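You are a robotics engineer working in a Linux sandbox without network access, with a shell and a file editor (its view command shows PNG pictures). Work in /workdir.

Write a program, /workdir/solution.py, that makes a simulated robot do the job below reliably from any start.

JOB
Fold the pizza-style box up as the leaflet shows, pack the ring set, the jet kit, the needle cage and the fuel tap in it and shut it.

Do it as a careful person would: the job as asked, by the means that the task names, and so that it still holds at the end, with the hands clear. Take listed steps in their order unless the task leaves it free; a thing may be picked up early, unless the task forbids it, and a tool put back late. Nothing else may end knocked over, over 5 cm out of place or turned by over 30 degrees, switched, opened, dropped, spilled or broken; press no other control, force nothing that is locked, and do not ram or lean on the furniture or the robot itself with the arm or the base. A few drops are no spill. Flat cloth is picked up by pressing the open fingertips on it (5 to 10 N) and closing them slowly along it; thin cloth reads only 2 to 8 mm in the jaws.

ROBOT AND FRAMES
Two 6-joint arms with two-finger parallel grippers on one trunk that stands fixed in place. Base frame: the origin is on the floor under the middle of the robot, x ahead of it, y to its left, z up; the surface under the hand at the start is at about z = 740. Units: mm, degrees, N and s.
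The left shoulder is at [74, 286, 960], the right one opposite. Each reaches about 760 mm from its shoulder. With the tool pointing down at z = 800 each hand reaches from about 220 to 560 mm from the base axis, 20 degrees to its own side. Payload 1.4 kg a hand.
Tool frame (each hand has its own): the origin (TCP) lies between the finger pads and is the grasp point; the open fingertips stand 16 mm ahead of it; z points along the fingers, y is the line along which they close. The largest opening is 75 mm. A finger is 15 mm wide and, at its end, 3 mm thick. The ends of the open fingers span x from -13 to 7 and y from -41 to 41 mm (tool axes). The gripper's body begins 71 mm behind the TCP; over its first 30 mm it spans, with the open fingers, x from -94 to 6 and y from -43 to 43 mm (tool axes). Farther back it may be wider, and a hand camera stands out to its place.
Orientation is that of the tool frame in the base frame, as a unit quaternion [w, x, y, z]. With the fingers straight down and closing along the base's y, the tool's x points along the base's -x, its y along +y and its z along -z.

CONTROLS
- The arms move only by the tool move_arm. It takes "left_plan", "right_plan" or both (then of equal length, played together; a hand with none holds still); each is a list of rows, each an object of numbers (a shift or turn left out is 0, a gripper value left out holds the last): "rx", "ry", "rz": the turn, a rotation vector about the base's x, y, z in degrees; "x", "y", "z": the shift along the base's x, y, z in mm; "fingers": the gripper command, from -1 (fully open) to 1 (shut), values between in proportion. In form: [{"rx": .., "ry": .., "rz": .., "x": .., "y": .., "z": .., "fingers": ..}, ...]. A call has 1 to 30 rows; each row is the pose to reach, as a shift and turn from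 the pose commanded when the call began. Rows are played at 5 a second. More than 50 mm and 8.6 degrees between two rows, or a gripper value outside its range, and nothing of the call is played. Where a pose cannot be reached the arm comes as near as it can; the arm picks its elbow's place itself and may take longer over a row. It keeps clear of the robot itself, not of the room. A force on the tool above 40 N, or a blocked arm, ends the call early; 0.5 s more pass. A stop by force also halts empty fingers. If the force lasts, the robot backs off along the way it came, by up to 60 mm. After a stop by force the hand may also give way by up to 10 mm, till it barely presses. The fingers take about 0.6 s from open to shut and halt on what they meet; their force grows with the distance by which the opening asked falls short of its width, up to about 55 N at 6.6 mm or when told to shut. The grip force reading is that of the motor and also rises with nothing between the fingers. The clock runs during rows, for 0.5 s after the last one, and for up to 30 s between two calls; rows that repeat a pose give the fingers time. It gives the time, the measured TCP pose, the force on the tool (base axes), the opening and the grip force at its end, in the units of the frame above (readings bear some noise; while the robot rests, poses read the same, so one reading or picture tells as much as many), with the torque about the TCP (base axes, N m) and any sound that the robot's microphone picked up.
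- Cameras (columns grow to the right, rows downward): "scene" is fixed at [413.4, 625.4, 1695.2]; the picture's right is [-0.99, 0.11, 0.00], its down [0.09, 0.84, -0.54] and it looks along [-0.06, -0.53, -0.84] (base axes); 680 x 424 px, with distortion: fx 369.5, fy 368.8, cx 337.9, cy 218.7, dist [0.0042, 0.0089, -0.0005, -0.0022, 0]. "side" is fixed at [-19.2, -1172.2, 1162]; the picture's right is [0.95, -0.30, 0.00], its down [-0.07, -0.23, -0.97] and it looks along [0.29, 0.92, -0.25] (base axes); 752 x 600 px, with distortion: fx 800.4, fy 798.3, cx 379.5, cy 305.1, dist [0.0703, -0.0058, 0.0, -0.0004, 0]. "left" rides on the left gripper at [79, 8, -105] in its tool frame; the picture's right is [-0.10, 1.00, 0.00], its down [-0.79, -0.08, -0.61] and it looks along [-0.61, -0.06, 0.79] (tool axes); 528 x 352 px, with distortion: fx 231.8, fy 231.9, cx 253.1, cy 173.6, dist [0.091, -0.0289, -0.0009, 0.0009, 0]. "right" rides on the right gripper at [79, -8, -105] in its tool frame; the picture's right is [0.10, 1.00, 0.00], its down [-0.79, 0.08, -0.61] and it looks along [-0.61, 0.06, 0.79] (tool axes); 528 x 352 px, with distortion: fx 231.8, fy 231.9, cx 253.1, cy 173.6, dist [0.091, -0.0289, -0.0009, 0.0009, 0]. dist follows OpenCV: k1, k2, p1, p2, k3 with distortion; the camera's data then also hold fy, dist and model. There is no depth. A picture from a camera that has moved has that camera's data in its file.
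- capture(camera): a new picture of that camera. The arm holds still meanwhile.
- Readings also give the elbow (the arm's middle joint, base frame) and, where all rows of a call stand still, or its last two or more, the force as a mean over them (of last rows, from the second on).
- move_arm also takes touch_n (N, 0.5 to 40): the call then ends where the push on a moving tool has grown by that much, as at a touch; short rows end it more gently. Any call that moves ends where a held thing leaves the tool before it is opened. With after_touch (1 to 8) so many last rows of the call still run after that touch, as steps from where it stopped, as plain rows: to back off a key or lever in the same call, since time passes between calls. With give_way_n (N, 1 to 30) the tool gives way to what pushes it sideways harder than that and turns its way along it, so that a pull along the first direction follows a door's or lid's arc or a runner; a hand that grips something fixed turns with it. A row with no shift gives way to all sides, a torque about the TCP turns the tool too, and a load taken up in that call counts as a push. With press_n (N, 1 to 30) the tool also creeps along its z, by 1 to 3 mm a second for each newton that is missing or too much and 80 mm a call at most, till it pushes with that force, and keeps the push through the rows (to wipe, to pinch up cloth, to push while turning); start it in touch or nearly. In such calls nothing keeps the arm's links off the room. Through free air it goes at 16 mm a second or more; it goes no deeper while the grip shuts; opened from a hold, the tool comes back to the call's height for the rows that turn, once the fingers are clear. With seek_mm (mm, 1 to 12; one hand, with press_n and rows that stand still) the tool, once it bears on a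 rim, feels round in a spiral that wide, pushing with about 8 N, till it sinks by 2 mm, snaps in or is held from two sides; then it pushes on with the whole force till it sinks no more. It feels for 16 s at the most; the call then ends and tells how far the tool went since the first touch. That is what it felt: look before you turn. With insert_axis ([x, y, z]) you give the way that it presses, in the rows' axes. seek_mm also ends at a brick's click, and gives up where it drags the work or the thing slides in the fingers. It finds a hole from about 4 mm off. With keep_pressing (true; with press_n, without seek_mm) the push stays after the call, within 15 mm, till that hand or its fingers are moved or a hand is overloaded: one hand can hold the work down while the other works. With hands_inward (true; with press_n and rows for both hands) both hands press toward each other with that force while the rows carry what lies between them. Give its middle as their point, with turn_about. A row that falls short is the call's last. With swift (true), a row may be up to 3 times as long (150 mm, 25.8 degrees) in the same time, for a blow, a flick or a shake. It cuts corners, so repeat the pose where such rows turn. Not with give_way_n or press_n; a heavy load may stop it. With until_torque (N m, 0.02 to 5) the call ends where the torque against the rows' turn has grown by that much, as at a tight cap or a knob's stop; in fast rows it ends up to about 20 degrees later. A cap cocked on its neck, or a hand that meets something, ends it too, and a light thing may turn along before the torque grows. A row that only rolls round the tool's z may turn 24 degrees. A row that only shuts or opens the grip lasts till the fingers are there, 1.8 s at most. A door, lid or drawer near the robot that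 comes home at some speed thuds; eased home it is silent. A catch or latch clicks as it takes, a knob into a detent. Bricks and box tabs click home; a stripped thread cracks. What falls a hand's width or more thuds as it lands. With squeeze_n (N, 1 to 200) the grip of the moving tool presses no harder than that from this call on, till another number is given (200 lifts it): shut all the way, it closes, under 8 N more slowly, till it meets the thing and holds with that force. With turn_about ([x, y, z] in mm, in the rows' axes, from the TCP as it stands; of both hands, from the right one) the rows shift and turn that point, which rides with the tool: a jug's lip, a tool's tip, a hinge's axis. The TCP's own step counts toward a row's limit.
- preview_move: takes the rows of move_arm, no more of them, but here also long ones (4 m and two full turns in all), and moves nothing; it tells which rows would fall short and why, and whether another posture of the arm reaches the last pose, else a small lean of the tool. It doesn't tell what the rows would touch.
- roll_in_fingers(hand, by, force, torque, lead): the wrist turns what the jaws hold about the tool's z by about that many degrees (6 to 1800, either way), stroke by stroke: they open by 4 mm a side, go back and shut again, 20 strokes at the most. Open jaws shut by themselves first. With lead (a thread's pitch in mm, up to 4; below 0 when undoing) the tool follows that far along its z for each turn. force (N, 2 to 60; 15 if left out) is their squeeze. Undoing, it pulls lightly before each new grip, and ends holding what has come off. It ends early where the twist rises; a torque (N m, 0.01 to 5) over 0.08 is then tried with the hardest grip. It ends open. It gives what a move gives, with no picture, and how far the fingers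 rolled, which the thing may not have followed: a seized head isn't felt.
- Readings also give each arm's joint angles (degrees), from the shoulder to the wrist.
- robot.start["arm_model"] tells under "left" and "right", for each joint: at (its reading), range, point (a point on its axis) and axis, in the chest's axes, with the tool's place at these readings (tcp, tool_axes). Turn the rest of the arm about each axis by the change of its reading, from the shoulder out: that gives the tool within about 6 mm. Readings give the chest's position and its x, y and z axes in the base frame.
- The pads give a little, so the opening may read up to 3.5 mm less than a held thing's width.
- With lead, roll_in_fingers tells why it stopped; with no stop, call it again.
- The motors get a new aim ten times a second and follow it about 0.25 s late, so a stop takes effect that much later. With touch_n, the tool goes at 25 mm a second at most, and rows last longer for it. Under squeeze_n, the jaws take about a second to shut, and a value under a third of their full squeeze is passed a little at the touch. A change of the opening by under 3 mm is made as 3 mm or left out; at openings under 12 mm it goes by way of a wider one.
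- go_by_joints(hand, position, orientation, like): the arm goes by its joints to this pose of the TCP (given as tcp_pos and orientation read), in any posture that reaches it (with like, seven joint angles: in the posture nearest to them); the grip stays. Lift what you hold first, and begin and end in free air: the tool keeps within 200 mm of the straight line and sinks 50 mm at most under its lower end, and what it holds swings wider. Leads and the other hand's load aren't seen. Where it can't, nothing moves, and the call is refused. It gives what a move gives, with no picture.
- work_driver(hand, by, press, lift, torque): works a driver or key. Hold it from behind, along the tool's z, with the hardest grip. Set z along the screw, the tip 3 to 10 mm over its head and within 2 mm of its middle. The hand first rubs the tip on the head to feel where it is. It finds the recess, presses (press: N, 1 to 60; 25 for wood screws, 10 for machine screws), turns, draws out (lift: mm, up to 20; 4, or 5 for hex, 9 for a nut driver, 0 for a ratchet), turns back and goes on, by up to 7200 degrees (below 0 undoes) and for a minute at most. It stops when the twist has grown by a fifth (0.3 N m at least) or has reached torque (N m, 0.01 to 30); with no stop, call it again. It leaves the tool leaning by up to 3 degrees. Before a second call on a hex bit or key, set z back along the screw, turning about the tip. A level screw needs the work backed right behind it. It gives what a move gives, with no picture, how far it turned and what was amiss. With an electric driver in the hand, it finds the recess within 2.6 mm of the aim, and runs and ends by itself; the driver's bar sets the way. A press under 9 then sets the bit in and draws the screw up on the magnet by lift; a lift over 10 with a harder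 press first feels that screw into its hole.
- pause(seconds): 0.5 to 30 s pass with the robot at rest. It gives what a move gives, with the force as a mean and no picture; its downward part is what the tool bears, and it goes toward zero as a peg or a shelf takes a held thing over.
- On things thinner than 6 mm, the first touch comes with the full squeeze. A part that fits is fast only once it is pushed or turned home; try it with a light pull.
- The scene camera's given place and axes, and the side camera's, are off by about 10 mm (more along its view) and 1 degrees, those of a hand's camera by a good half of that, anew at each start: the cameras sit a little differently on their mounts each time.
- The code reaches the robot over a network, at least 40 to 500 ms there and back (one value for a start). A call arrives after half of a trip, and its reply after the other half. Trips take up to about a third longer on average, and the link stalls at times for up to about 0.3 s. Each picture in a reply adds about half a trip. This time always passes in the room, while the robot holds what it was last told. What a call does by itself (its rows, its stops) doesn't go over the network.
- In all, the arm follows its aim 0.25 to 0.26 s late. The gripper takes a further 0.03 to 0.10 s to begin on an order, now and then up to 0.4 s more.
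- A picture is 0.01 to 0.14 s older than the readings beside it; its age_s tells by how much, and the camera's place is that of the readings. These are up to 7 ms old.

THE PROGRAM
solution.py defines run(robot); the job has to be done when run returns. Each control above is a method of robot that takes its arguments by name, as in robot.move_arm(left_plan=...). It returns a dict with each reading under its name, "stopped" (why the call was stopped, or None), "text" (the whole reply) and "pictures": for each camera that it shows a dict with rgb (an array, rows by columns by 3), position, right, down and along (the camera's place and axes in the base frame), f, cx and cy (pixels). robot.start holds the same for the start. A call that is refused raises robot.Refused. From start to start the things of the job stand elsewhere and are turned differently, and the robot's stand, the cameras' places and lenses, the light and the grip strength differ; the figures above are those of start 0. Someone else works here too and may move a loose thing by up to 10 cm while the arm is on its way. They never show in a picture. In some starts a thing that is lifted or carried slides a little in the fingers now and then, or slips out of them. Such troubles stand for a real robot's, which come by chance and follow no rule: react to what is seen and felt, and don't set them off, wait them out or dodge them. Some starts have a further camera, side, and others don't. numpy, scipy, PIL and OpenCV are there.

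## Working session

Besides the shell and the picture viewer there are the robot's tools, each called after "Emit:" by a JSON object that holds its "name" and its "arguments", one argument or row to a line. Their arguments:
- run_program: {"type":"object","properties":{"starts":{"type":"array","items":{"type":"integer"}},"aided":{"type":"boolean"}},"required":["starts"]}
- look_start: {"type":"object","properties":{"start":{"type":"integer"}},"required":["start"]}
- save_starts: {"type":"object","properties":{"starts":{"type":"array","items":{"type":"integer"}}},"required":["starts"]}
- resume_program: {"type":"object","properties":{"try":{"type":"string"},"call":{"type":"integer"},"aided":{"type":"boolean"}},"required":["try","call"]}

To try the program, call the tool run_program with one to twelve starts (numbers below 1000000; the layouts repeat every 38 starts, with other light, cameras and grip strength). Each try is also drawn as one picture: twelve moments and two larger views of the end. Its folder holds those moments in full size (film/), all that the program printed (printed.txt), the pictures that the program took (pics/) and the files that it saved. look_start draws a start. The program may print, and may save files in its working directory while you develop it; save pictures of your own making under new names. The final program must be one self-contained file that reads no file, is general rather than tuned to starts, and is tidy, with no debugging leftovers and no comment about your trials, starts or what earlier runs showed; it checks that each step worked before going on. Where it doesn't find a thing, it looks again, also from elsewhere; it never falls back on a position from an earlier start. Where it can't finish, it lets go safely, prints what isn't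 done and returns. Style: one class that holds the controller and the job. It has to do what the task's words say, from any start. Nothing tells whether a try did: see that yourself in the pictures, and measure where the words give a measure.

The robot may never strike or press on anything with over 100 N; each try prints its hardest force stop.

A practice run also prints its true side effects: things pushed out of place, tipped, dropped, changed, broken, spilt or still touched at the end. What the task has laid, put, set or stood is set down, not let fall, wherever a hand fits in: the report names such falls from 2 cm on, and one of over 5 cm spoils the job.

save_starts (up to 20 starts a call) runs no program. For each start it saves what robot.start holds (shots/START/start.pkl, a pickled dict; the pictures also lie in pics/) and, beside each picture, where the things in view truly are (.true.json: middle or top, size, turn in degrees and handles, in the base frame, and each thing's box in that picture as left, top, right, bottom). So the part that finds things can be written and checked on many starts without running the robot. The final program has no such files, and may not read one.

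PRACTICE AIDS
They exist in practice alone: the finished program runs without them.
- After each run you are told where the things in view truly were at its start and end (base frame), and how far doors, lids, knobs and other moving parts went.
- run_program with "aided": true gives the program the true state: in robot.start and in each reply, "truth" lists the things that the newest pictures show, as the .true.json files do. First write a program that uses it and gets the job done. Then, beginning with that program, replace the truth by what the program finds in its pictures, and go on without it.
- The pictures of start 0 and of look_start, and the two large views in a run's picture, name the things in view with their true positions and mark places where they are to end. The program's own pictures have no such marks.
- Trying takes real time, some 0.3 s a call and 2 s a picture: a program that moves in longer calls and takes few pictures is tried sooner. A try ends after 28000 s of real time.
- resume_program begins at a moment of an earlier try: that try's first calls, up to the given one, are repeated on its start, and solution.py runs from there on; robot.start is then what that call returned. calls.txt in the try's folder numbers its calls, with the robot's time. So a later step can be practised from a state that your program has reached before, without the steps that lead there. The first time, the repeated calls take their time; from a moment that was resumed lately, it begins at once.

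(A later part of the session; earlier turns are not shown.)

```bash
        log(msg,s.status(),extra or ''); return ok
    def note(s,*a): pass
    def look(s,name,pic=None,**k):
        pic=pic or s.capture(name); keep=s.dump()
        pickle.dump(dict(name=name,pic=pic,me=keep,reply={k:v for k,v in s.reply.items() if k not in('pictures','truth')},box=s.tbox(),ang=s.tang(s.robot.now),truth=s.robot.now),open(f'look{s.robot.n:03d}.pkl','wb'))
        if s.aid: s.usetruth()
        before=s.pose(name)[0] if name in HANDS else s.state[PLACE]
        r=super().look(name,pic,**k); t=s.tang(s.robot.now)
        log(s.robot.n,' look',name,f'{r[0].sum()}/{r[1].sum()}','d',(s.pose(name)[0] if name in HANDS else s.state[PLACE])-before,*(['boxerr',s.state[PLACE]-s.tbox()] if s.tbox() is not None else ['box',s.state[PLACE]]),*[f'{SH[k]}={s.angles()[k]:.0f}({v:.0f})' for k,v in t.items() if abs(v-s.angles()[k])>2.5],s.status())
        cv2.imwrite(f'look{s.robot.n:03d}.jpg',outline(s,name,pic)); return r
    def choose(s,options,what):
        o=super().choose(options,what); log('  choose',what,len(options),round(max(x[0] for x in options),1),*[x for x in o if np.ndim(x)<2]); return o
    def dump(s):
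        import copy; return copy.deepcopy({k:v for k,v in s.__dict__.items() if k not in('robot','reply')})
    def mark(s,name):
        pickle.dump((s.dump(),s.robot.n,s.robot.truth,{k:v for k,v in s.reply.items() if k not in('pictures','truth')}),open(f'{name}.pkl','wb')); log('MARK',name,'call',s.robot.n,time.strftime('%H:%M:%S'))
    def restore(s,f):
        d,s.robot.n,t,s.reply=pickle.load(open('/workdir/runs/'+f+'.pkl','rb')); s.__dict__.update(d); s.robot.truth={**t,**s.robot.truth}
    def first(s):
        s.usetruth()
        for h in HANDS:
            p=vec(-10,30*SIDE[h],115); R=next(s.leanings(h,p,(15,),(0,)))[0]
            s.travel(h,s.nearest(h,p,R)); log('cal',s.calibrate(h),s.mount[h][1])
E
cat > solution.py <<'E'
import sys; sys.path.insert(0,'/workdir')
from dev import *
def run(robot):
    s=Dev(robot); s.leaflet=vec(575,220,740),rz(-7)@ry(36),(vec(0,-210,0),vec(150,210,330))
    s.first(); s.mark('cal')
    for n in ('left side','right side'):
        s.lift_edge(n); s.mark('lifted'+SH[n]); s.overfold(n,165); s.mark(SH[n])
E
cat > sim.py <<'E'
"""kinematic stand-in for the robot: checks that the planning code runs"""
from dev import *
class Fake:
    class Refused(Exception): pass
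    def __init__(s,n):
        s.start=pickle.load(open(f'/workdir/shots/{n}/start.pkl','rb')); s.start['truth']=json.load(open(f'/workdir/shots/{n}/pics/000_scene.true.json'))['things']; s.t=0
class Dry(Dev):
    def play(s,paths,widths={},loads={},rest=1,**k):
        import inspect
        tag=next((f.function for f in inspect.stack(0)[1:] if f.function not in('follow','go','play')),'')
        s.reply=dict(s.reply); s.robot.r.t+=.8+.2*(rest+max(map(len,paths.values())))
        for h,P in paths.items():
            p,R=forward(h,P[-1])[:2]; s.aim[h]=P[-1]; s.reply[h+'_tcp_pos']=p; s.reply[h+'_orientation']=np.roll(Rotation.from_matrix(R).as_quat(),1)
            if widths.get(h) is not None: s.reply[h+'_width']=np.ravel(widths[h])[-1]
            m=min(inverse(h,*forward(h,q)[:2])[1] for q in P); g=min(gap_between(balls(h,q),balls(OTHER[h],s.aim[OTHER[h]])) for q in P)
            log(f'{s.robot.r.t:.0f}',tag,h,len(P),s.pose(h)[0].round(),P[-1].round(),'room',round(m),'gap',round(g),'clr',round(min(s.clearance(h,q,s.width(h)) for q in P)))
        return True
    def look(s,*a,**k): return np.ones(15)*50,np.ones(15)*50
    def calibrate(s,h): return True
    def mark(s,n): log('MARK',n)
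    def restore(s,n): pass
if __name__=='__main__':
    import sys,os,dev; os.chdir('/tmp'); open('log.txt','w')
    import solution; solution.Dev=Dry; t=time.time()
    try: solution.run(Fake(int(sys.argv[1])))
    finally: print(open('log.txt').read(),time.time()-t)
E
python3 sim.py 7 2>&1 | cut -c1-170
```

```text
start 07:00:48
2 travel left 7 [-10. 30. 115.] [34. 22. 106. 36. 90. 0.] room 18 gap 264 clr 108
cal True [79. 8. -105.]
5 travel left 8 [-21. 343. 190.] [-23. -6. 120. 51. 84. -22.] room 37 gap 397 clr 122
8 travel right 11 [-10. -30. 115.] [47. 42. 76. 48. 90. -0.] room 16 gap 246 clr 113
cal True [79. -8. -105.]
MARK cal
choose reach the left side's edge 17 22.0 left 1 0 -50 36
11 travel right 11 [-160. -445. 190.] [-23. -6. 120. 51. 84. -22.] room 23 gap 299 clr 126
15 travel left 13 [-104. -51. 32.] [57. 44. 93. 42. 92. -23.] room 28 gap 237 clr 30
16 lift_edge left 1 [-104. -51. 23.] [57. 45. 94. 40. 92. -23.] room 30 gap 255 clr 21
19 lift_edge left 13 [-86. -51. 34.] [44. 67. 56. 79. 63. -42.] room 9 gap 255 clr 15
22 lift_edge left 7 [-104. -51. 32.] [57. 44. 93. 42. 92. -23.] room 10 gap 253 clr 15
choose reach the left side's edge 17 25.8 left 1 0 -50 36
23 travel left 1 [-101. -51. 32.] [56. 44. 93. 42. 92. -24.] room 30 gap 254 clr 18
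24 lift_edge left 1 [-101. -51. 23.] [56. 45. 93. 41. 92. -24.] room 30 gap 256 clr 15
27 lift_edge left 13 [-83. -51. 32.] [44. 66. 58. 76. 65. -41.] room 12 gap 256 clr 8
30 lift_edge left 7 [-101. -51. 32.] [56. 44. 93. 42. 92. -24.] room 13 gap 254 clr 15
choose reach the left side's edge 17 24.6 left 1 0 0 36
31 travel left 2 [-94. -1. 32.] [52. 37. 106. 36. 92. -28.] room 33 gap 277 clr 12
32 lift_edge left 1 [-94. -1. 23.] [52. 38. 107. 34. 92. -28.] room 37 gap 304 clr 12
36 lift_edge left 16 [-69. -1. 28.] [37. 63. 67. 76. 64. -49.] room 12 gap 306 clr 5
39 lift_edge left 7 [-94. -1. 32.] [52. 37. 106. 36. 92. -28.] room 13 gap 301 clr 12
MARK liftedLS
 2.3532278537750244
Traceback (most recent call last):
  File "/workdir/sim.py", line 25, in <module>
    try: solution.run(Fake(int(sys.argv[1])))
         ~~~~~~~~~~~~^^^^^^^^^^^^^^^^^^^^^^^^
  File "/workdir/solution.py", line 7, in run
    s.lift_edge(n); s.mark('lifted'+SH[n]); s.overfold(n,165); s.mark(SH[n])
                                            ~~~~~~~~~~^^^^^^^
  File "/workdir/sol.py", line 791, in overfold
    spots = [(s, abs((s - line) @ np.cross(UP, pushes[len(pushes) // 3][1])) / 15) for s in self.spots(name)]
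                                                                                            ~~~~~~~~~~^^^^^^
  File "/workdir/sol.py", line 818, in spots
    rows += [115, 170, 230] * (angles["back wall"] < 10)
            ~~~~~~~~~~~~~~~~^~~~~~~~~~~~~~~~~~~~~~~~~~~~
TypeError: can't multiply sequence by non-int of type 'numpy.bool'
```

```bash
cd /workdir && ls -la && wc -l src/*.py dev.py sim.py solution.py
```

```text
total 192
drwxr-xr-x  9 agent agent  4096 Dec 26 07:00 .
drwxr-xr-x 22 root  root   4096 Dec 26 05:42 ..
drwxr-xr-x  2 agent agent  4096 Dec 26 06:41 __pycache__
-rwxr-xr-x  1 agent agent   159 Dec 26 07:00 build.sh
-rw-r--r--  1 agent agent 11768 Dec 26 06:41 core.py
-rw-r--r--  1 agent agent  4897 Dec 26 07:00 dev.py
-rw-r--r--  1 agent agent  1061 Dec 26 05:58 geo0.py
-rw-r--r--  1 agent agent  6565 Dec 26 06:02 lib.py
-rw-r--r--  1 agent agent   699 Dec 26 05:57 mont.py
drwxr-xr-x  2 agent agent  4096 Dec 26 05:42 pics
-rw-r--r--  1 agent agent   844 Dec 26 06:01 rect0.py
-rw-r--r--  1 agent agent  1305 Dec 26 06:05 rect1.py
drwxr-xr-x 16 agent agent  4096 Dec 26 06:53 runs
drwxr-xr-x 40 agent agent  4096 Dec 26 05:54 shots
-rwxr-xr-x  1 agent agent   348 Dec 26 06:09 show.sh
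-rw-r--r--  1 agent agent  1619 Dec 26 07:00 sim.py
-rw-r--r--  1 agent agent 44411 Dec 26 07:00 sol.py
-rw-r--r--  1 agent agent   319 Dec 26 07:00 solution.py
drwxr-xr-x  2 agent agent  4096 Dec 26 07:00 src
drwxr-xr-x  3 agent agent  4096 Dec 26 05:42 start0
-rw-r--r--  1 agent agent   764 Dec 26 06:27 t_ekf.py
-rw-r--r--  1 agent agent   551 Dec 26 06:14 t_fing.py
-rw-r--r--  1 agent agent  1739 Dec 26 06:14 t_fing2.py
-rw-r--r--  1 agent agent  1720 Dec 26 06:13 t_fit.py
-rw-r--r--  1 agent agent   951 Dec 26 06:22 t_id.py
-rw-r--r--  1 agent agent  1009 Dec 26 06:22 t_id2.py
-rw-r--r--  1 agent agent   768 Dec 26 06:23 t_id3.py
-rw-r--r--  1 agent agent  1891 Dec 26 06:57 t_prev.py
-rw-r--r--  1 agent agent   820 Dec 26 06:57 t_prev2.py
drwxr-xr-x  2 agent agent  4096 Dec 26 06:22 v
-rw-r--r--  1 agent agent 10303 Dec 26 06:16 vis.py
  205 src/a_model.py
  124 src/b_vision.py
  213 src/c_control.py
  106 src/d_look.py
  166 src/e_fold.py
    6 src/f_consts.py
   65 dev.py
   26 sim.py
    7 solution.py
  918 total
```

```bash
cd /workdir && cat src/a_model.py src/f_consts.py src/b_vision.py
```

```text
"""Folds a pizza-style box from its flat blank, packs four small parts in it and shuts it.

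Lengths are in mm, angles in degrees, forces in N. The box frame has its origin on the table under
the middle of the box's floor, X to the box's right, Y toward its lid and Z up.
"""
from itertools import product

import cv2
import numpy as np
from scipy.spatial.transform import Rotation


def vec(*values):
    return np.array(values, float)


def unit(v):
    return v / np.linalg.norm(v, axis=-1, keepdims=True)


def sin(a):
    return np.sin(np.radians(a))


def cos(a):
    return np.cos(np.radians(a))


def atan(y, x):
    return np.degrees(np.arctan2(y, x))


def rx(a):
    return np.array([[1, 0, 0], [0, cos(a), -sin(a)], [0, sin(a), cos(a)]])


def ry(a):
    return np.array([[cos(a), 0, sin(a)], [0, 1, 0], [-sin(a), 0, cos(a)]])


def rz(a):
    return np.array([[cos(a), -sin(a), 0], [sin(a), cos(a), 0], [0, 0, 1]])


def turn(v):
    """The matrix of a rotation vector."""
    return Rotation.from_rotvec(v, degrees=True).as_matrix()


def turn_of(R):
    return Rotation.from_matrix(R).as_rotvec(degrees=True)


# ---------------------------------------------------------------- the robot

TABLE = 740.0
UP = vec(0, 0, 1)
DOWN = np.diag([-1.0, 1.0, -1.0])
HANDS = ("left", "right")
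SIDE = {"left": 1, "right": -1}
OTHER = {"left": "right", "right": "left"}
UPPER_ARM, FOREARM, FOREARM_BEND, WRIST, TOOL = 264.0, 252.3, 13.77, 73.7, vec(44.4, 0, 166.6)
LIMITS = np.array([[-148, 173], [-88, 118], [2, 175], [-88, 88], [2, 178], [-118, 118]], float)
FRICTION = vec(0.25, 1.29, 0.75, 0.7, 0.53, 0.55)   # how far each joint trails its command
SAG = vec(0, -0.26, 0, -0.1, 0, 0)
STIFFNESS = vec(62, 62, 62, 10, 10, 6)              # N m / rad
CROSSBAR = vec(-75, -420, 770), vec(170, 420, 835)
OPEN, TIP = 75.0, 16.3

# A finger in slices: tool z, least tool x, thickness. Its face at tool x = 6 is flat.
FINGER = np.array([(16.3, -4.6, 3), (10, -11, 4), (-4, -22, 6), (-20, -34, 11.5), (-40, -58, 20), (-62, -94, 24)])
HOUSING = np.array([*product((-94, -44, 6), (-45, 0, 45), (-71, -101)),
                    *product((62, 102), (-30, 30), (-95, -135)), *product((-76, -12), (-32, 32), (-135, -175))], float)
BALLS = np.array([(0, 0, 0, 12), (-15, 30, -45, 30), (-15, -30, -45, 30), (-62, 0, -80, 48), (-20, 0, -85, 45),
                  (85, 0, -112, 30), (35, 0, -125, 20), (-44, 0, -130, 38), (-44, 0, -167, 42)], float)


def forward(hand, q):
    """The tool's place and axes, and each joint's place and axis."""
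    s = SIDE[hand]
    foot, R = vec(60, 300 * s, 960), rz(-s * q[0])
    shoulder, level = foot + 20 * R[:, 0], R[:, 1]
    elbow = shoulder + UPPER_ARM * (R @ ry(q[1]))[:, 2]
    wrist = elbow + FOREARM * (R @ ry(q[1] + q[2] - FOREARM_BEND))[:, 2]
    R = R @ ry(q[1] + q[2] + q[3])
    knuckle, across = wrist + WRIST * R[:, 2], -s * R[:, 0]
    R = R @ rx(s * (90 - q[4])) @ rz(-s * q[5])
    return (knuckle + R @ TOOL, R, np.array([foot, shoulder, elbow, wrist, knuckle, knuckle]),
            np.array([-s * UP, level, level, level, across, -s * R[:, 2]]))


def inverse(hand, p, R):
    """The joint angles for a tool pose, and the room that they leave to the joints' ends."""
    s = SIDE[hand]
    d = p - R @ TOOL - vec(60, 300 * s, 960)
    yaw = atan(d[1], d[0])
    M = rz(-yaw) @ R
    swing, pitch = -atan(M[1, 2], np.hypot(M[0, 2], M[2, 2])), atan(M[0, 2], M[2, 2]) % 360
    M = (ry(pitch) @ rx(swing)).T @ M
    a, b = np.hypot(d[0], d[1]) - 20 - WRIST * sin(pitch), d[2] - WRIST * cos(pitch)
    bend = np.degrees(np.arccos(np.clip((a * a + b * b - UPPER_ARM ** 2 - FOREARM ** 2) / (2 * UPPER_ARM * FOREARM), -1, 1)))
    q2, q3 = atan(a, b) - atan(FOREARM * sin(bend), UPPER_ARM + FOREARM * cos(bend)), bend + FOREARM_BEND
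    q = vec(-s * yaw, q2, q3, pitch - q2 - q3, 90 - s * swing, -s * atan(M[1, 0], M[0, 0]))
    stretch = (bend - 20) / 2 - max(0, np.hypot(a, b) - UPPER_ARM - FOREARM)
    return q, min((q - LIMITS[:, 0]).min(), (LIMITS[:, 1] - q).min(), stretch)


def hand_points(width):
    """Points on the hand's surface in the tool frame; the first eight are the fingertips' corners."""
    pts = [(x, s * (width / 2 + t), z) for z, least, thick in FINGER for s in (-1, 1)
           for x, t in ((6, 0), (6, thick), (least, 0), (least, min(thick, 8)))]
    return np.vstack([pts, HOUSING])


def fingertip(R, way, width=0.0, finger=0):
    """The fingertip's corner that lies farthest along a way, in the tool frame; finger -1 or 1 names one."""
    corners = hand_points(width)[{-1: slice(0, 4), 0: slice(0, 8), 1: slice(4, 8)}[finger]]
    weight = np.exp(corners @ R.T @ way * 2 - (corners @ R.T @ way).max() * 2)
    return weight @ corners / weight.sum()


def balls(hand, q):
    """Centres and radii of balls that cover the hand and the forearm."""
    p, R, joints, _ = forward(hand, q)
    return np.vstack([BALLS[:, :3] @ R.T + p, np.linspace(joints[3], joints[2], 6)]), np.r_[BALLS[:, 3], [40] * 6]


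def gap_between(a, b):
    return (np.linalg.norm(a[0][:, None] - b[0], axis=2) - a[1][:, None] - b[1]).min()


def box_distance(points, low, high):
    """Signed distance of points from an upright block."""
    d = np.maximum(low - points, points - high)
    return np.linalg.norm(np.maximum(d, 0), axis=-1) + np.minimum(d.max(-1), 0)


# ---------------------------------------------------------------- the blank

def mirrored(outline):
    return [(-x, y) for x, y in outline[::-1]]


def symmetric(half):
    return half + mirrored(half)


CARD = 3.0
WALL = [(86.5, -88.3), (136, -88.3), (136, 88.3), (86.5, 88.3)]
FRONT_EAR = [(89.3, -88.3), (89.3, -146.7), (123, -146.7), (133.5, -128), (133.5, -88.3)]
BACK_EAR = [(89.3, 88.3), (133.5, 88.3), (133.5, 124), (123, 143), (89.3, 143)]
WING = [(82, 144), (91, 146.7), (100, 153), (110, 166), (122.5, 188), (122.5, 288.5), (82, 305)]
SLOT = [(29, -86.8), (66, -86.8), (66, -82.6), (29, -82.6)]
SLOTS = SLOT, mirrored(SLOT)
# name: the panel that it hangs on, the middle and the axis of its crease, its outline when flat
PANELS = {
    "floor": (None, (0, 0), (1, 0), symmetric([(86.5, -91.6), (86.5, 91.6)])),
    "left side": ("floor", (-86.5, 0), (0, 1), mirrored(WALL)),
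    "right side": ("floor", (86.5, 0), (0, -1), WALL),
    "left front ear": ("left side", (-111.4, -88.3), (-1, 0), mirrored(FRONT_EAR)),
    "right front ear": ("right side", (111.4, -88.3), (-1, 0), FRONT_EAR),
    "left back ear": ("left side", (-111.4, 88.3), (1, 0), mirrored(BACK_EAR)),
    "right back ear": ("right side", (111.4, 88.3), (1, 0), BACK_EAR),
    "front wall": ("floor", (0, -91.6), (-1, 0), symmetric([(88, -140.6), (88, -91.6)])),
    "wall top": ("front wall", (0, -140.6), (-1, 0), symmetric([(84, -147.4), (84, -140.6)])),
    "inner wall": ("wall top", (0, -147.4), (-1, 0),
                   symmetric([(30.5, -193), (32, -195.8), (63, -195.8), (64.5, -193), (81, -193), (84, -147.4)])),
    "back wall": ("floor", (0, 91.6), (1, 0), symmetric([(88, 91.6), (88, 140.5)])),
    "lid": ("back wall", (0, 140.5), (1, 0), symmetric([(82, 140.5), (82, 313)])),
    "left lid wing": ("lid", (-82, 238), (0, 1), mirrored(WING)),
    "right lid wing": ("lid", (82, 238), (0, -1), WING),
    "lid flap": ("lid", (0, 313), (1, 0), symmetric([(78, 313), (66, 352.5)])),
}
NAMES = list(PANELS)
CREASES = NAMES[1:]
OUTLINES = [np.array(panel[3], float) for panel in PANELS.values()]
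LOW = np.array([(*outline.min(0), 0) for outline in OUTLINES])
HIGH = np.array([(*outline.max(0), CARD) for outline in OUTLINES])


def frames(angles):
    """Each panel's axes and shift in the box frame, for these angles of the creases."""
    axes, shifts = [np.eye(3)], [np.zeros(3)]
    for name in CREASES:
        parent, middle, axis, _ = PANELS[name]
        R, c, i = turn(vec(*axis, 0) * angles.get(name, 0)), vec(*middle, CARD / 2), NAMES.index(parent)
        axes.append(axes[i] @ R)
        shifts.append(shifts[i] + axes[i] @ (c - R @ c))
    return np.array(axes), np.array(shifts)


def crease(name, angles):
    """A crease's middle, its axis, the way that its panel lies when flat and the way that it rises."""
    parent, middle, axis, _ = PANELS[name]
    R, shift = (part[NAMES.index(parent)] for part in frames(angles))
    along, up = R @ vec(*axis, 0), R[:, 2]
    return R @ vec(*middle, CARD / 2) + shift, along, np.cross(up, along), up


def lineage(name):
    return [name] + lineage(PANELS[name][0]) if name in CREASES else []


CARRIED_BY = np.array([[c in lineage(name) for c in CREASES] for name in NAMES])

# Per panel: its length from the crease, and the places along the crease where its edge may be taken.
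STRADDLE = {"left side": (49.5, (-50, 0, 50)), "right side": (49.5, (-50, 0, 50)), "wall top": (52.4, (0,)),
            "left lid wing": (40.5, (-30, 0, 30)), "right lid wing": (40.5, (-30, 0, 30)), "lid flap": (39.5, (-35, 0, 35))}
# Per panel: its length, how far within its edge it is pushed, the places along the crease, the force per degree of spring.
SWEEP = {"left side": (49.5, 12, (-50, 0, 50), 0.1), "right side": (49.5, 12, (-50, 0, 50), 0.1), "wall top": (52.4, 12, (0,), 0.05),
         "left lid wing": (40.5, 11, (-30, 0, 30), 0.1), "right lid wing": (40.5, 11, (-30, 0, 30), 0.1), "lid flap": (39.5, 11, (-35, 0, 35), 0.1)}

# ---------------------------------------------------------------- pictures

CAMERA_AXES = {h: turn(turn_of(np.array([[-0.098 * s, 0.995, 0], [-0.786, -0.077 * s, -0.613], [-0.61, -0.06 * s, 0.79]]).T))
               for h, s in SIDE.items()}
FINGER_OUTLINE = np.array([(6, 23, -48.5), (6, 20, -40), (6, 15.8, -30.4), (6, 10.7, -18.3), (6, 7.8, -11), (6, 6.1, -3.2),
                           (6, 3, 15.5), (6, 0, 16.3), (-4.6, 0, 16.3), (-11, 0, 10.2), (-22, 0, -3.8), (-33, 0, -22)])


def project(pic, points, R, c):
    """Pixels of points for a camera with the axes R at c."""
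    local = (points - c) @ R
    x, y = (local[..., i] / np.maximum(local[..., 2], 1e-3) for i in (0, 1))
    k1, k2, p1, p2, _ = pic["dist"]
    r2 = np.minimum(x * x + y * y, 2.6)
    g = 1 + k1 * r2 + k2 * r2 * r2
    return np.stack([(x * g + 2 * p1 * x * y + p2 * (r2 + 2 * x * x)) * pic["f"] + pic["cx"],
                     (y * g + p1 * (r2 + 2 * y * y) + 2 * p2 * x * y) * pic["fy"] + pic["cy"]], -1)


def sample(image, pixels):
    flat = pixels.reshape(len(pixels), -1, 2).astype(np.float32)
    values = cv2.remap(image, flat[..., 0], flat[..., 1], cv2.INTER_LINEAR, borderMode=cv2.BORDER_REPLICATE)
    return values.reshape(*pixels.shape[:-1], *image.shape[2:])


def peaks(values, at, span):
    """Place and height of each row's best peak, with a liking for the middle."""
    rows, best = np.arange(len(values)), np.argmax(values * np.exp(-0.5 * (at / span) ** 2), 1)
    j = np.clip(best, 1, len(at) - 2)
    a, b, c = values[rows, j - 1], values[rows, j], values[rows, j + 1]
    shift = np.clip(0.5 * (a - c) / np.minimum(a - 2 * b + c, -1e-6), -1, 1)
    return at[j] + (at[1] - at[0]) * shift, np.where((j == best) & (b >= a) & (b >= c), b, 0)


def inside(outline, points):
    a, b = np.asarray(outline, float), np.roll(outline, -1, 0)
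    x, y = points[:, :1], points[:, 1:2]
    with np.errstate(all="ignore"):
        crossed = x < a[:, 0] + (y - a[:, 1]) * (b[:, 0] - a[:, 0]) / (b[:, 1] - a[:, 1])
    return (((a[:, 1] > y) != (b[:, 1] > y)) & crossed).sum(1) % 2 == 1


def cast(axes, shifts, c, points):
    """The first panel (or -1) on each ray from c, and its distance as a share of the point's."""
    share, hit = np.full(len(points), np.inf), np.full(len(points), -1)
    for i, (R, shift) in enumerate(zip(axes, shifts)):
        eye, ray = (c - shift) @ R, (points - c) @ R
        with np.errstate(all="ignore"):
            s = (CARD * (eye[2] > CARD / 2) - eye[2]) / ray[:, 2]
            at = eye[:2] + ray[:, :2] * s[:, None]
            near = np.flatnonzero((s > 0) & (s < share) & (at > LOW[i, :2]).all(1) & (at < HIGH[i, :2]).all(1))
        near = near[inside(OUTLINES[i], at[near])]
        for slot in SLOTS if i == 0 else ():
            near = near[~inside(slot, at[near])]
        share[near], hit[near] = s[near], i
    return hit, share


def edge_samples():
    """Points along the blank's cut edges and creases: panel, place, direction, whether on a crease."""
    rows = []
    for i, outline in [*enumerate(OUTLINES), *((0, np.array(slot[::-1], float)) for slot in SLOTS)]:
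        for a, b in zip(outline, np.roll(outline, -1, 0)):
            length = np.linalg.norm(b - a)
            n = int((length - 2) / 5)
            rows += [(i, *(a + unit(b - a) * (1.5 + (k + 0.5) / n * (length - 3))), *unit(b - a), 0) for k in range(n)]
    for name in CREASES:
        _, middle, axis, outline = PANELS[name]
        ends = [(vec(*p) - middle) @ axis for p in outline if abs((vec(*p) - middle) @ (-axis[1], axis[0])) < 0.1]
        if name not in ("wall top", "inner wall"):
            rows += [(NAMES.index(name), *(middle + vec(*axis) * s), *axis, 1) for s in np.arange(min(ends) + 7, max(ends) - 6, 9)]
    rows = np.array(rows)
    return rows[:, 0].astype(int), rows[:, 1:3], rows[:, 3:5], rows[:, 5] > 0


EDGE_PANEL, EDGE_AT, EDGE_WAY, EDGE_IS_CREASE = edge_samples()


def camera_mount(pic, hand, width):
    """A hand camera's axes and place in the tool frame, from the fingers' outline, and the share that fits."""
    light = cv2.GaussianBlur(np.log(pic["rgb"].astype(np.float32).max(2) + 20), (0, 0), 0.7)
    rows = []
    for s in (-1, 1):
        outline = FINGER_OUTLINE[2:-1] * (1, s, 1) + (0, s * width / 2, 0)
        for a, b in zip(outline, outline[1:]):
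            n = max(3, int(np.linalg.norm(b - a) / 2))
            rows += [(*(a + (b - a) * (k + 0.5) / n), *unit(b - a), s) for k in range(n)]
    points, ways, signs = np.split(np.array(rows), [3, 6], 1)

    def pose(x):
        return turn(x[3:]) @ CAMERA_AXES[hand], vec(79, 8 * SIDE[hand], -105) + x[:3]

    def seen(x):
        u = project(pic, points, *pose(x))
        return u, unit(project(pic, points + ways, *pose(x)) - u)[:, ::-1] * (-1, 1) * signs

    grid = [np.r_[CAMERA_AXES[hand] @ d, 0, 0, 0] for d in product(*[np.arange(-12, 13, step) for step in (1.5, 1.5, 4)])]
    u, normal = np.array([project(pic, points, *pose(x)) for x in grid]), seen(np.zeros(6))[1]
    x = grid[np.argmax(np.minimum(sample(light, u + 2 * normal) - sample(light, u - 2 * normal), 0.4).sum(1))]
    prior = np.diag(vec(6, 6, 6, 0.3, 0.3, 0.3) ** -2)
    for span in (4, 3, 2):
        (u, normal), at = seen(x), np.arange(-span - 1, span + 1.1, 0.5)
        profile = np.exp(sample(light, u[:, None] + normal[:, None] * at[:, None]))
        offset, height = peaks(profile[:, 4:] - profile[:, :-4], at[2:-2], span)
        found = u + normal * offset[:, None]
        for _ in range(3):
            miss, *nudged = (((project(pic, points, *pose(x + e)) - found) * normal).sum(1)[height > 6]
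                             for e in np.vstack([np.zeros(6), np.eye(6) * 0.05]))
            J, weight = (np.array(nudged) - miss).T / 0.05, 2 / (1 + (miss / 0.7) ** 2)
            x = x - np.linalg.solve(J.T @ (J * weight[:, None]) + prior, J.T @ (weight * miss) + prior @ x)
    return pose(x), (abs(miss) < 0.8).sum() / len(points)


def own_hand_mask(pic, mount, width):
    """Where a hand camera sees its own fingers and gripper."""
    mask = np.zeros(pic["rgb"].shape[:2], np.uint8)
    shapes = [np.vstack([(6, 24, -70), FINGER_OUTLINE, (-58, 0, -40), (6, 0, -70)]) * (1, s, 1) + (0, s * width / 2, 0) for s in (-1, 1)]
    shapes.append(np.array([(6, s * y, z) for s in (-1, 1) for y, z in ((66, -66), (66, -85), (60, -100))[::s]]))
    for shape in shapes:
        cv2.fillPoly(mask, [project(pic, shape, *mount).astype(np.int32)], 1)
    mask[315:, 60:470] = 1
    return cv2.dilate(mask, np.ones((7, 7), np.uint8))
```

```bash
cd /workdir && cat src/c_control.py
```

```text
# ---------------------------------------------------------------- the controller and the job

# What is estimated: the box's pose, each arm's joint and place errors, the fixed cameras' errors, the creases' angles.
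BOX, PLACE = np.arange(6), np.array([0, 1, 5])
ERRORS = {"left": np.arange(6, 15), "right": np.arange(15, 24), "scene": np.arange(24, 30), "side": np.arange(30, 36)}
ANGLE = {name: 36 + i for i, name in enumerate(CREASES)}
DOUBT = np.r_[30, 30, 0.3, 0.05, 0.05, 8, np.tile([1.2, 1.5, 1.5, 2.5, 2.5, 2.5, 2, 2, 2], 2),
              np.tile([10, 10, 10, 1, 1, 1], 2), np.full(len(CREASES), 0.2)]


class Unfinished(Exception):
    """A step of the job could not be done."""


class BoxPacker:
    def __init__(self, robot):
        self.robot, self.reply = robot, robot.start
        self.state, self.cov = np.zeros(len(DOUBT)), np.diag(DOUBT ** 2)
        self.state[2] = TABLE
        self.mount = {h: (CAMERA_AXES[h], vec(79, 8 * SIDE[h], -105)) for h in HANDS}
        self.sent = {h: self.reading(h) for h in HANDS}     # the pose last commanded
        self.aim = {h: self.joints(h) for h in HANDS}       # the joint readings last aimed at
        self.way = {h: np.zeros(6) for h in HANDS}          # the way each joint last went
        self.load = {h: np.zeros(6) for h in HANDS}         # the push last asked for, and its place in the tool frame
        self.adrift = dict.fromkeys(HANDS, False)           # whether a stop has left the commanded pose unsure
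        self.holder = None
        self.leaflet = None
        self.parts = []

    # ------------------------------------------------------------ where things are

    def reading(self, hand):
        w, x, y, z = self.reply[hand + "_orientation"]
        return vec(*self.reply[hand + "_tcp_pos"]), Rotation.from_quat([x, y, z, w]).as_matrix()

    def joints(self, hand):
        return inverse(hand, *self.reading(hand))[0]

    def width(self, hand):
        return self.reply[hand + "_width"]

    def box(self):
        return self.state[:3].copy(), rz(self.state[5]) @ ry(self.state[4]) @ rx(self.state[3])

    def angles(self):
        return {name: self.state[i] for name, i in ANGLE.items()}

    def arm(self, hand, q=None):
        """Like forward, but where the arm truly is when its joints read q."""
        error = self.state[ERRORS[hand]]
        p, R, places, axes = forward(hand, (self.joints(hand) if q is None else q) + error[:6])
        return p + error[6:], R, places + error[6:], axes

    def pose(self, hand, q=None):
        """The tool's true pose in the box frame."""
        (origin, axes), (p, R) = self.box(), self.arm(hand, q)[:2]
        return (p - origin) @ axes, axes.T @ R

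    def solve(self, hand, p, R):
        """The joint readings for a true pose in the box frame, and their room."""
        (origin, axes), error = self.box(), self.state[ERRORS[hand]]
        q = inverse(hand, origin + axes @ p - error[6:], axes @ R)
        return q[0] - error[:6], q[1]

    def doubt(self, indices, spread):
        self.cov[indices, indices] += np.square(spread)

    def expect(self, name, angle, spread):
        """Forgets what was known about a crease's angle."""
        i = ANGLE[name]
        self.state[i], self.cov[i], self.cov[:, i] = angle, 0, 0
        self.cov[i, i] = spread ** 2

    # ------------------------------------------------------------ moving

    def commands(self, hand, path, loads, rows):
        """The poses to command so that the soft joints, with their friction and the load, follow a path."""
        poses, last, axes = [], self.joints(hand), self.box()[1]
        for i in range(rows):
            q, load = path[min(i, len(path) - 1)], loads[min(i, len(loads) - 1)]
            if i < len(path):
                self.way[hand] = np.where(abs(q - last) > 0.04, np.sign(q - last), self.way[hand] * (i > 0))
            p, R, places, joint_axes = forward(hand, q)
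            torque = np.cross(joint_axes, p + R @ load[3:] - places) @ (axes @ load[:3]) / 1000
            command = q + SAG + FRICTION * self.way[hand] + np.degrees(torque / STIFFNESS)
            poses.append(forward(hand, np.clip(command, LIMITS[:, 0] + 0.5, LIMITS[:, 1] - 0.5))[:2])
            last = q
        self.aim[hand], self.load[hand] = q, load
        return poses

    def play(self, paths, widths={}, loads={}, rest=1, free=False, **options):
        """Plays paths of joint readings with their openings and loads; False if the robot cut them short."""
        rows, start = max(map(len, paths.values())) + rest, {h: self.joints(h) for h in paths}
        poses = {h: [self.sent[h]] + self.commands(h, path, np.atleast_2d(loads.get(h, self.load[h])), rows)
                 for h, path in paths.items()}
        steps = []
        for i in range(rows):
            moves = {h: (*P[i], P[i + 1][0] - P[i][0], turn_of(P[i + 1][1] @ P[i][1].T)) for h, P in poses.items()}
            n = 1 + int(max(max(np.linalg.norm(shift) / 49, np.linalg.norm(rot) / 8.5) for _, _, shift, rot in moves.values()))
            steps += [(i, {h: (p + shift * k / n, turn(rot * k / n) @ R) for h, (p, R, shift, rot) in moves.items()})
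                      for k in range(1, n + 1)]
        whole = True
        while steps and whole:
            part, steps, plans = steps[:30], steps[30:], {}
            for h in paths:
                (p0, R0), plans[h + "_plan"] = self.sent[h], []
                for i, step in part:
                    row = dict(zip(("x", "y", "z", "rx", "ry", "rz"), np.r_[step[h][0] - p0, turn_of(step[h][1] @ R0.T)].tolist()))
                    if widths.get(h) is not None:
                        row["fingers"] = float(np.clip(1 - 2 * np.take(widths[h], i, mode="clip") / OPEN, -1, 1))
                    plans[h + "_plan"].append(row)
                self.sent[h] = part[-1][1][h]
            self.reply = self.robot.move_arm(**plans, **options)
            for h in HANDS:
                if self.reply["stopped"] or any(key.startswith(h + " hand out of reach") for key in self.reply):
                    self.sent[h], self.aim[h], self.adrift[h], whole = self.reading(h), self.joints(h), True, False
                    self.load[h] = np.zeros(6)
        for h in paths:
            moved = np.minimum(abs(self.joints(h) - start[h]), 30)
            self.doubt(ERRORS[h][:6], np.sqrt(0.004 * moved + 0.0001 * moved ** 2) + np.minimum(moved, 0.3) * vec(6, 2, 2, 3, 3, 3) / 10)
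            if free and whole and rest:
                short = (self.aim[h] - self.joints(h)) * (self.way[h] != 0)
                q = inverse(h, *self.sent[h])[0] - (short if self.adrift[h] else 0.5 * np.clip(short, -1, 1))
                self.sent[h], self.adrift[h] = forward(h, q)[:2], False
        return whole

    def follow(self, hand, poses, width=None, load=None, **options):
        """Moves one hand through poses in the box frame."""
        return self.play({hand: [self.solve(hand, *pose)[0] for pose in poses]}, {hand: width},
                         {} if load is None else {hand: load}, **options)

    def line(self, start, end, step=30):
        (p0, R0), (p, R) = start, end
        rot = turn_of(R @ R0.T)
        n = 1 + int(max(np.linalg.norm(p - p0), 5 * np.linalg.norm(rot)) / step)
        return [(p0 + (p - p0) * k / n, turn(rot * k / n) @ R0) for k in range(1, n + 1)]

    def go(self, hand, p, R, width=None, load=None, step=30, **options):
        return self.follow(hand, self.line(self.pose(hand, self.aim[hand]), (p, R), step), width, load, **options)

    def nearest(self, hand, p, R):
        """Joint readings that put the tool at p, leaning it outward from R as far as that needs."""
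        q = self.solve(hand, p, R)[0]
        level = self.box()[1].T @ forward(hand, q)[3][1]
        tries = [self.solve(hand, p, turn(-level * lean) @ R) for lean in range(0, 61, 4)]
        return next((q for q, room in tries if room > 2), max(tries, key=lambda t: t[1])[0])

    # ------------------------------------------------------------ keeping clear

    def clearance(self, hand, q, width, angles=None, skip=()):
        """The room round a hand, but for its fingers' ends, to the table, the box and what stands near."""
        (origin, axes), (p, R) = self.box(), self.arm(hand, q)[:2]
        points = hand_points(width)[8:] @ R.T + p
        local, (Rs, shifts) = (points - origin) @ axes, frames(angles or self.angles())
        panels = box_distance(np.einsum("pni,pij->pnj", local - shifts[:, None], Rs), LOW[:, None], HIGH[:, None])
        panels[[NAMES.index(name) for name in skip]] = np.inf
        room = np.minimum(panels.min(0), local[:, 2]) + np.r_[[12] * 8, [6] * 8, np.zeros(len(points) - 16)]
        centres, radii = balls(hand, q)
        room = min(room.min(), (box_distance(centres, *CROSSBAR) - radii).min() - 10)
        if self.leaflet is not None:
            foot, leaning, size = self.leaflet
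            room = min(room, (box_distance((centres - foot) @ leaning, *size) - radii).min() - 5)
        return room

    def rate(self, hand, poses, widths, angles=None, skip=(), beside=None):
        """How well a hand can take these poses: the least of its margins, each counted up to what is ample."""
        solved = [self.solve(hand, *pose) for pose in poses]
        worst = min(15, min(room for _, room in solved) * 1.5 - 3)
        for i, (q, _) in enumerate(solved if worst > 0 else ()):
            worst = min(worst, self.clearance(hand, q, np.take(widths, i, mode="clip"), angles and angles[i], skip))
            for other in beside or ():
                worst = min(worst, (gap_between(balls(hand, q), other) - 25) / 2)
        return worst

    def route(self, hand, goal, height):
        """Joint path up to a height, across and down to the goal."""
        ends = []
        for q in (self.aim[hand], goal):
            p, R = self.pose(hand, q)
            n = int(np.ceil(max(0, height - p[2]) / 35))
            ends.append([q] + [self.nearest(hand, p + UP * (height - p[2]) * k / n, R) for k in range(1, n + 1)])
        a, b = ends[0][-1], ends[1][-1]
        (p0, R0), (p1, R1) = forward(hand, a)[:2], forward(hand, b)[:2]
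        n = 1 + int(max(np.linalg.norm(p1 - p0) / 42, np.linalg.norm(turn_of(R1 @ R0.T)) / 7.5, abs(b - a).max() / 8))
        across = list(np.linspace(a, b, n + 1)[1:])
        return ends[0][1:] + across + ends[1][-2::-1], across[:-1]

    def park(self, hand):
        origin, axes = self.box()
        place = vec(300, 400 * SIDE[hand], TABLE + 190)
        self.travel(hand, self.nearest(hand, (place - origin) @ axes, axes.T @ ry(-15) @ DOWN), rest=0, alone=True)

    def travel(self, hand, goal, width=None, rest=1, alone=False, later=()):
        """Brings a hand to these joint readings over everything in the way, first parking the other hand if it is near."""
        if self.holder == hand:
            self.holder = None
        other, opening = OTHER[hand], self.width(hand) if width is None else width
        near = np.linalg.norm(self.pose(hand, goal)[0] - self.pose(hand)[0]) < 80 and abs(goal - self.aim[hand]).max() < 30
        best = None
        for height in (0,) * bool(near) + (85, 120, 170, 230, 290):
            path, across = self.route(hand, goal, height)
            room = min([25] + [self.clearance(hand, q, max(opening, self.width(hand))) for q in across])
            if best is None or room > best[0]:
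                best = room, path
            if room > 14:
                break
        path = best[1]
        if not alone and self.holder is None and min(gap_between(balls(hand, q), balls(other, self.aim[other])) for q in [*path, *later]) < 45:
            self.park(other)
        widths = None if width is None else [self.width(hand)] * min(2, len(path) - 1) + [width]
        return self.play({hand: path}, {hand: widths}, {hand: np.zeros(6)}, rest=rest, free=True)
```

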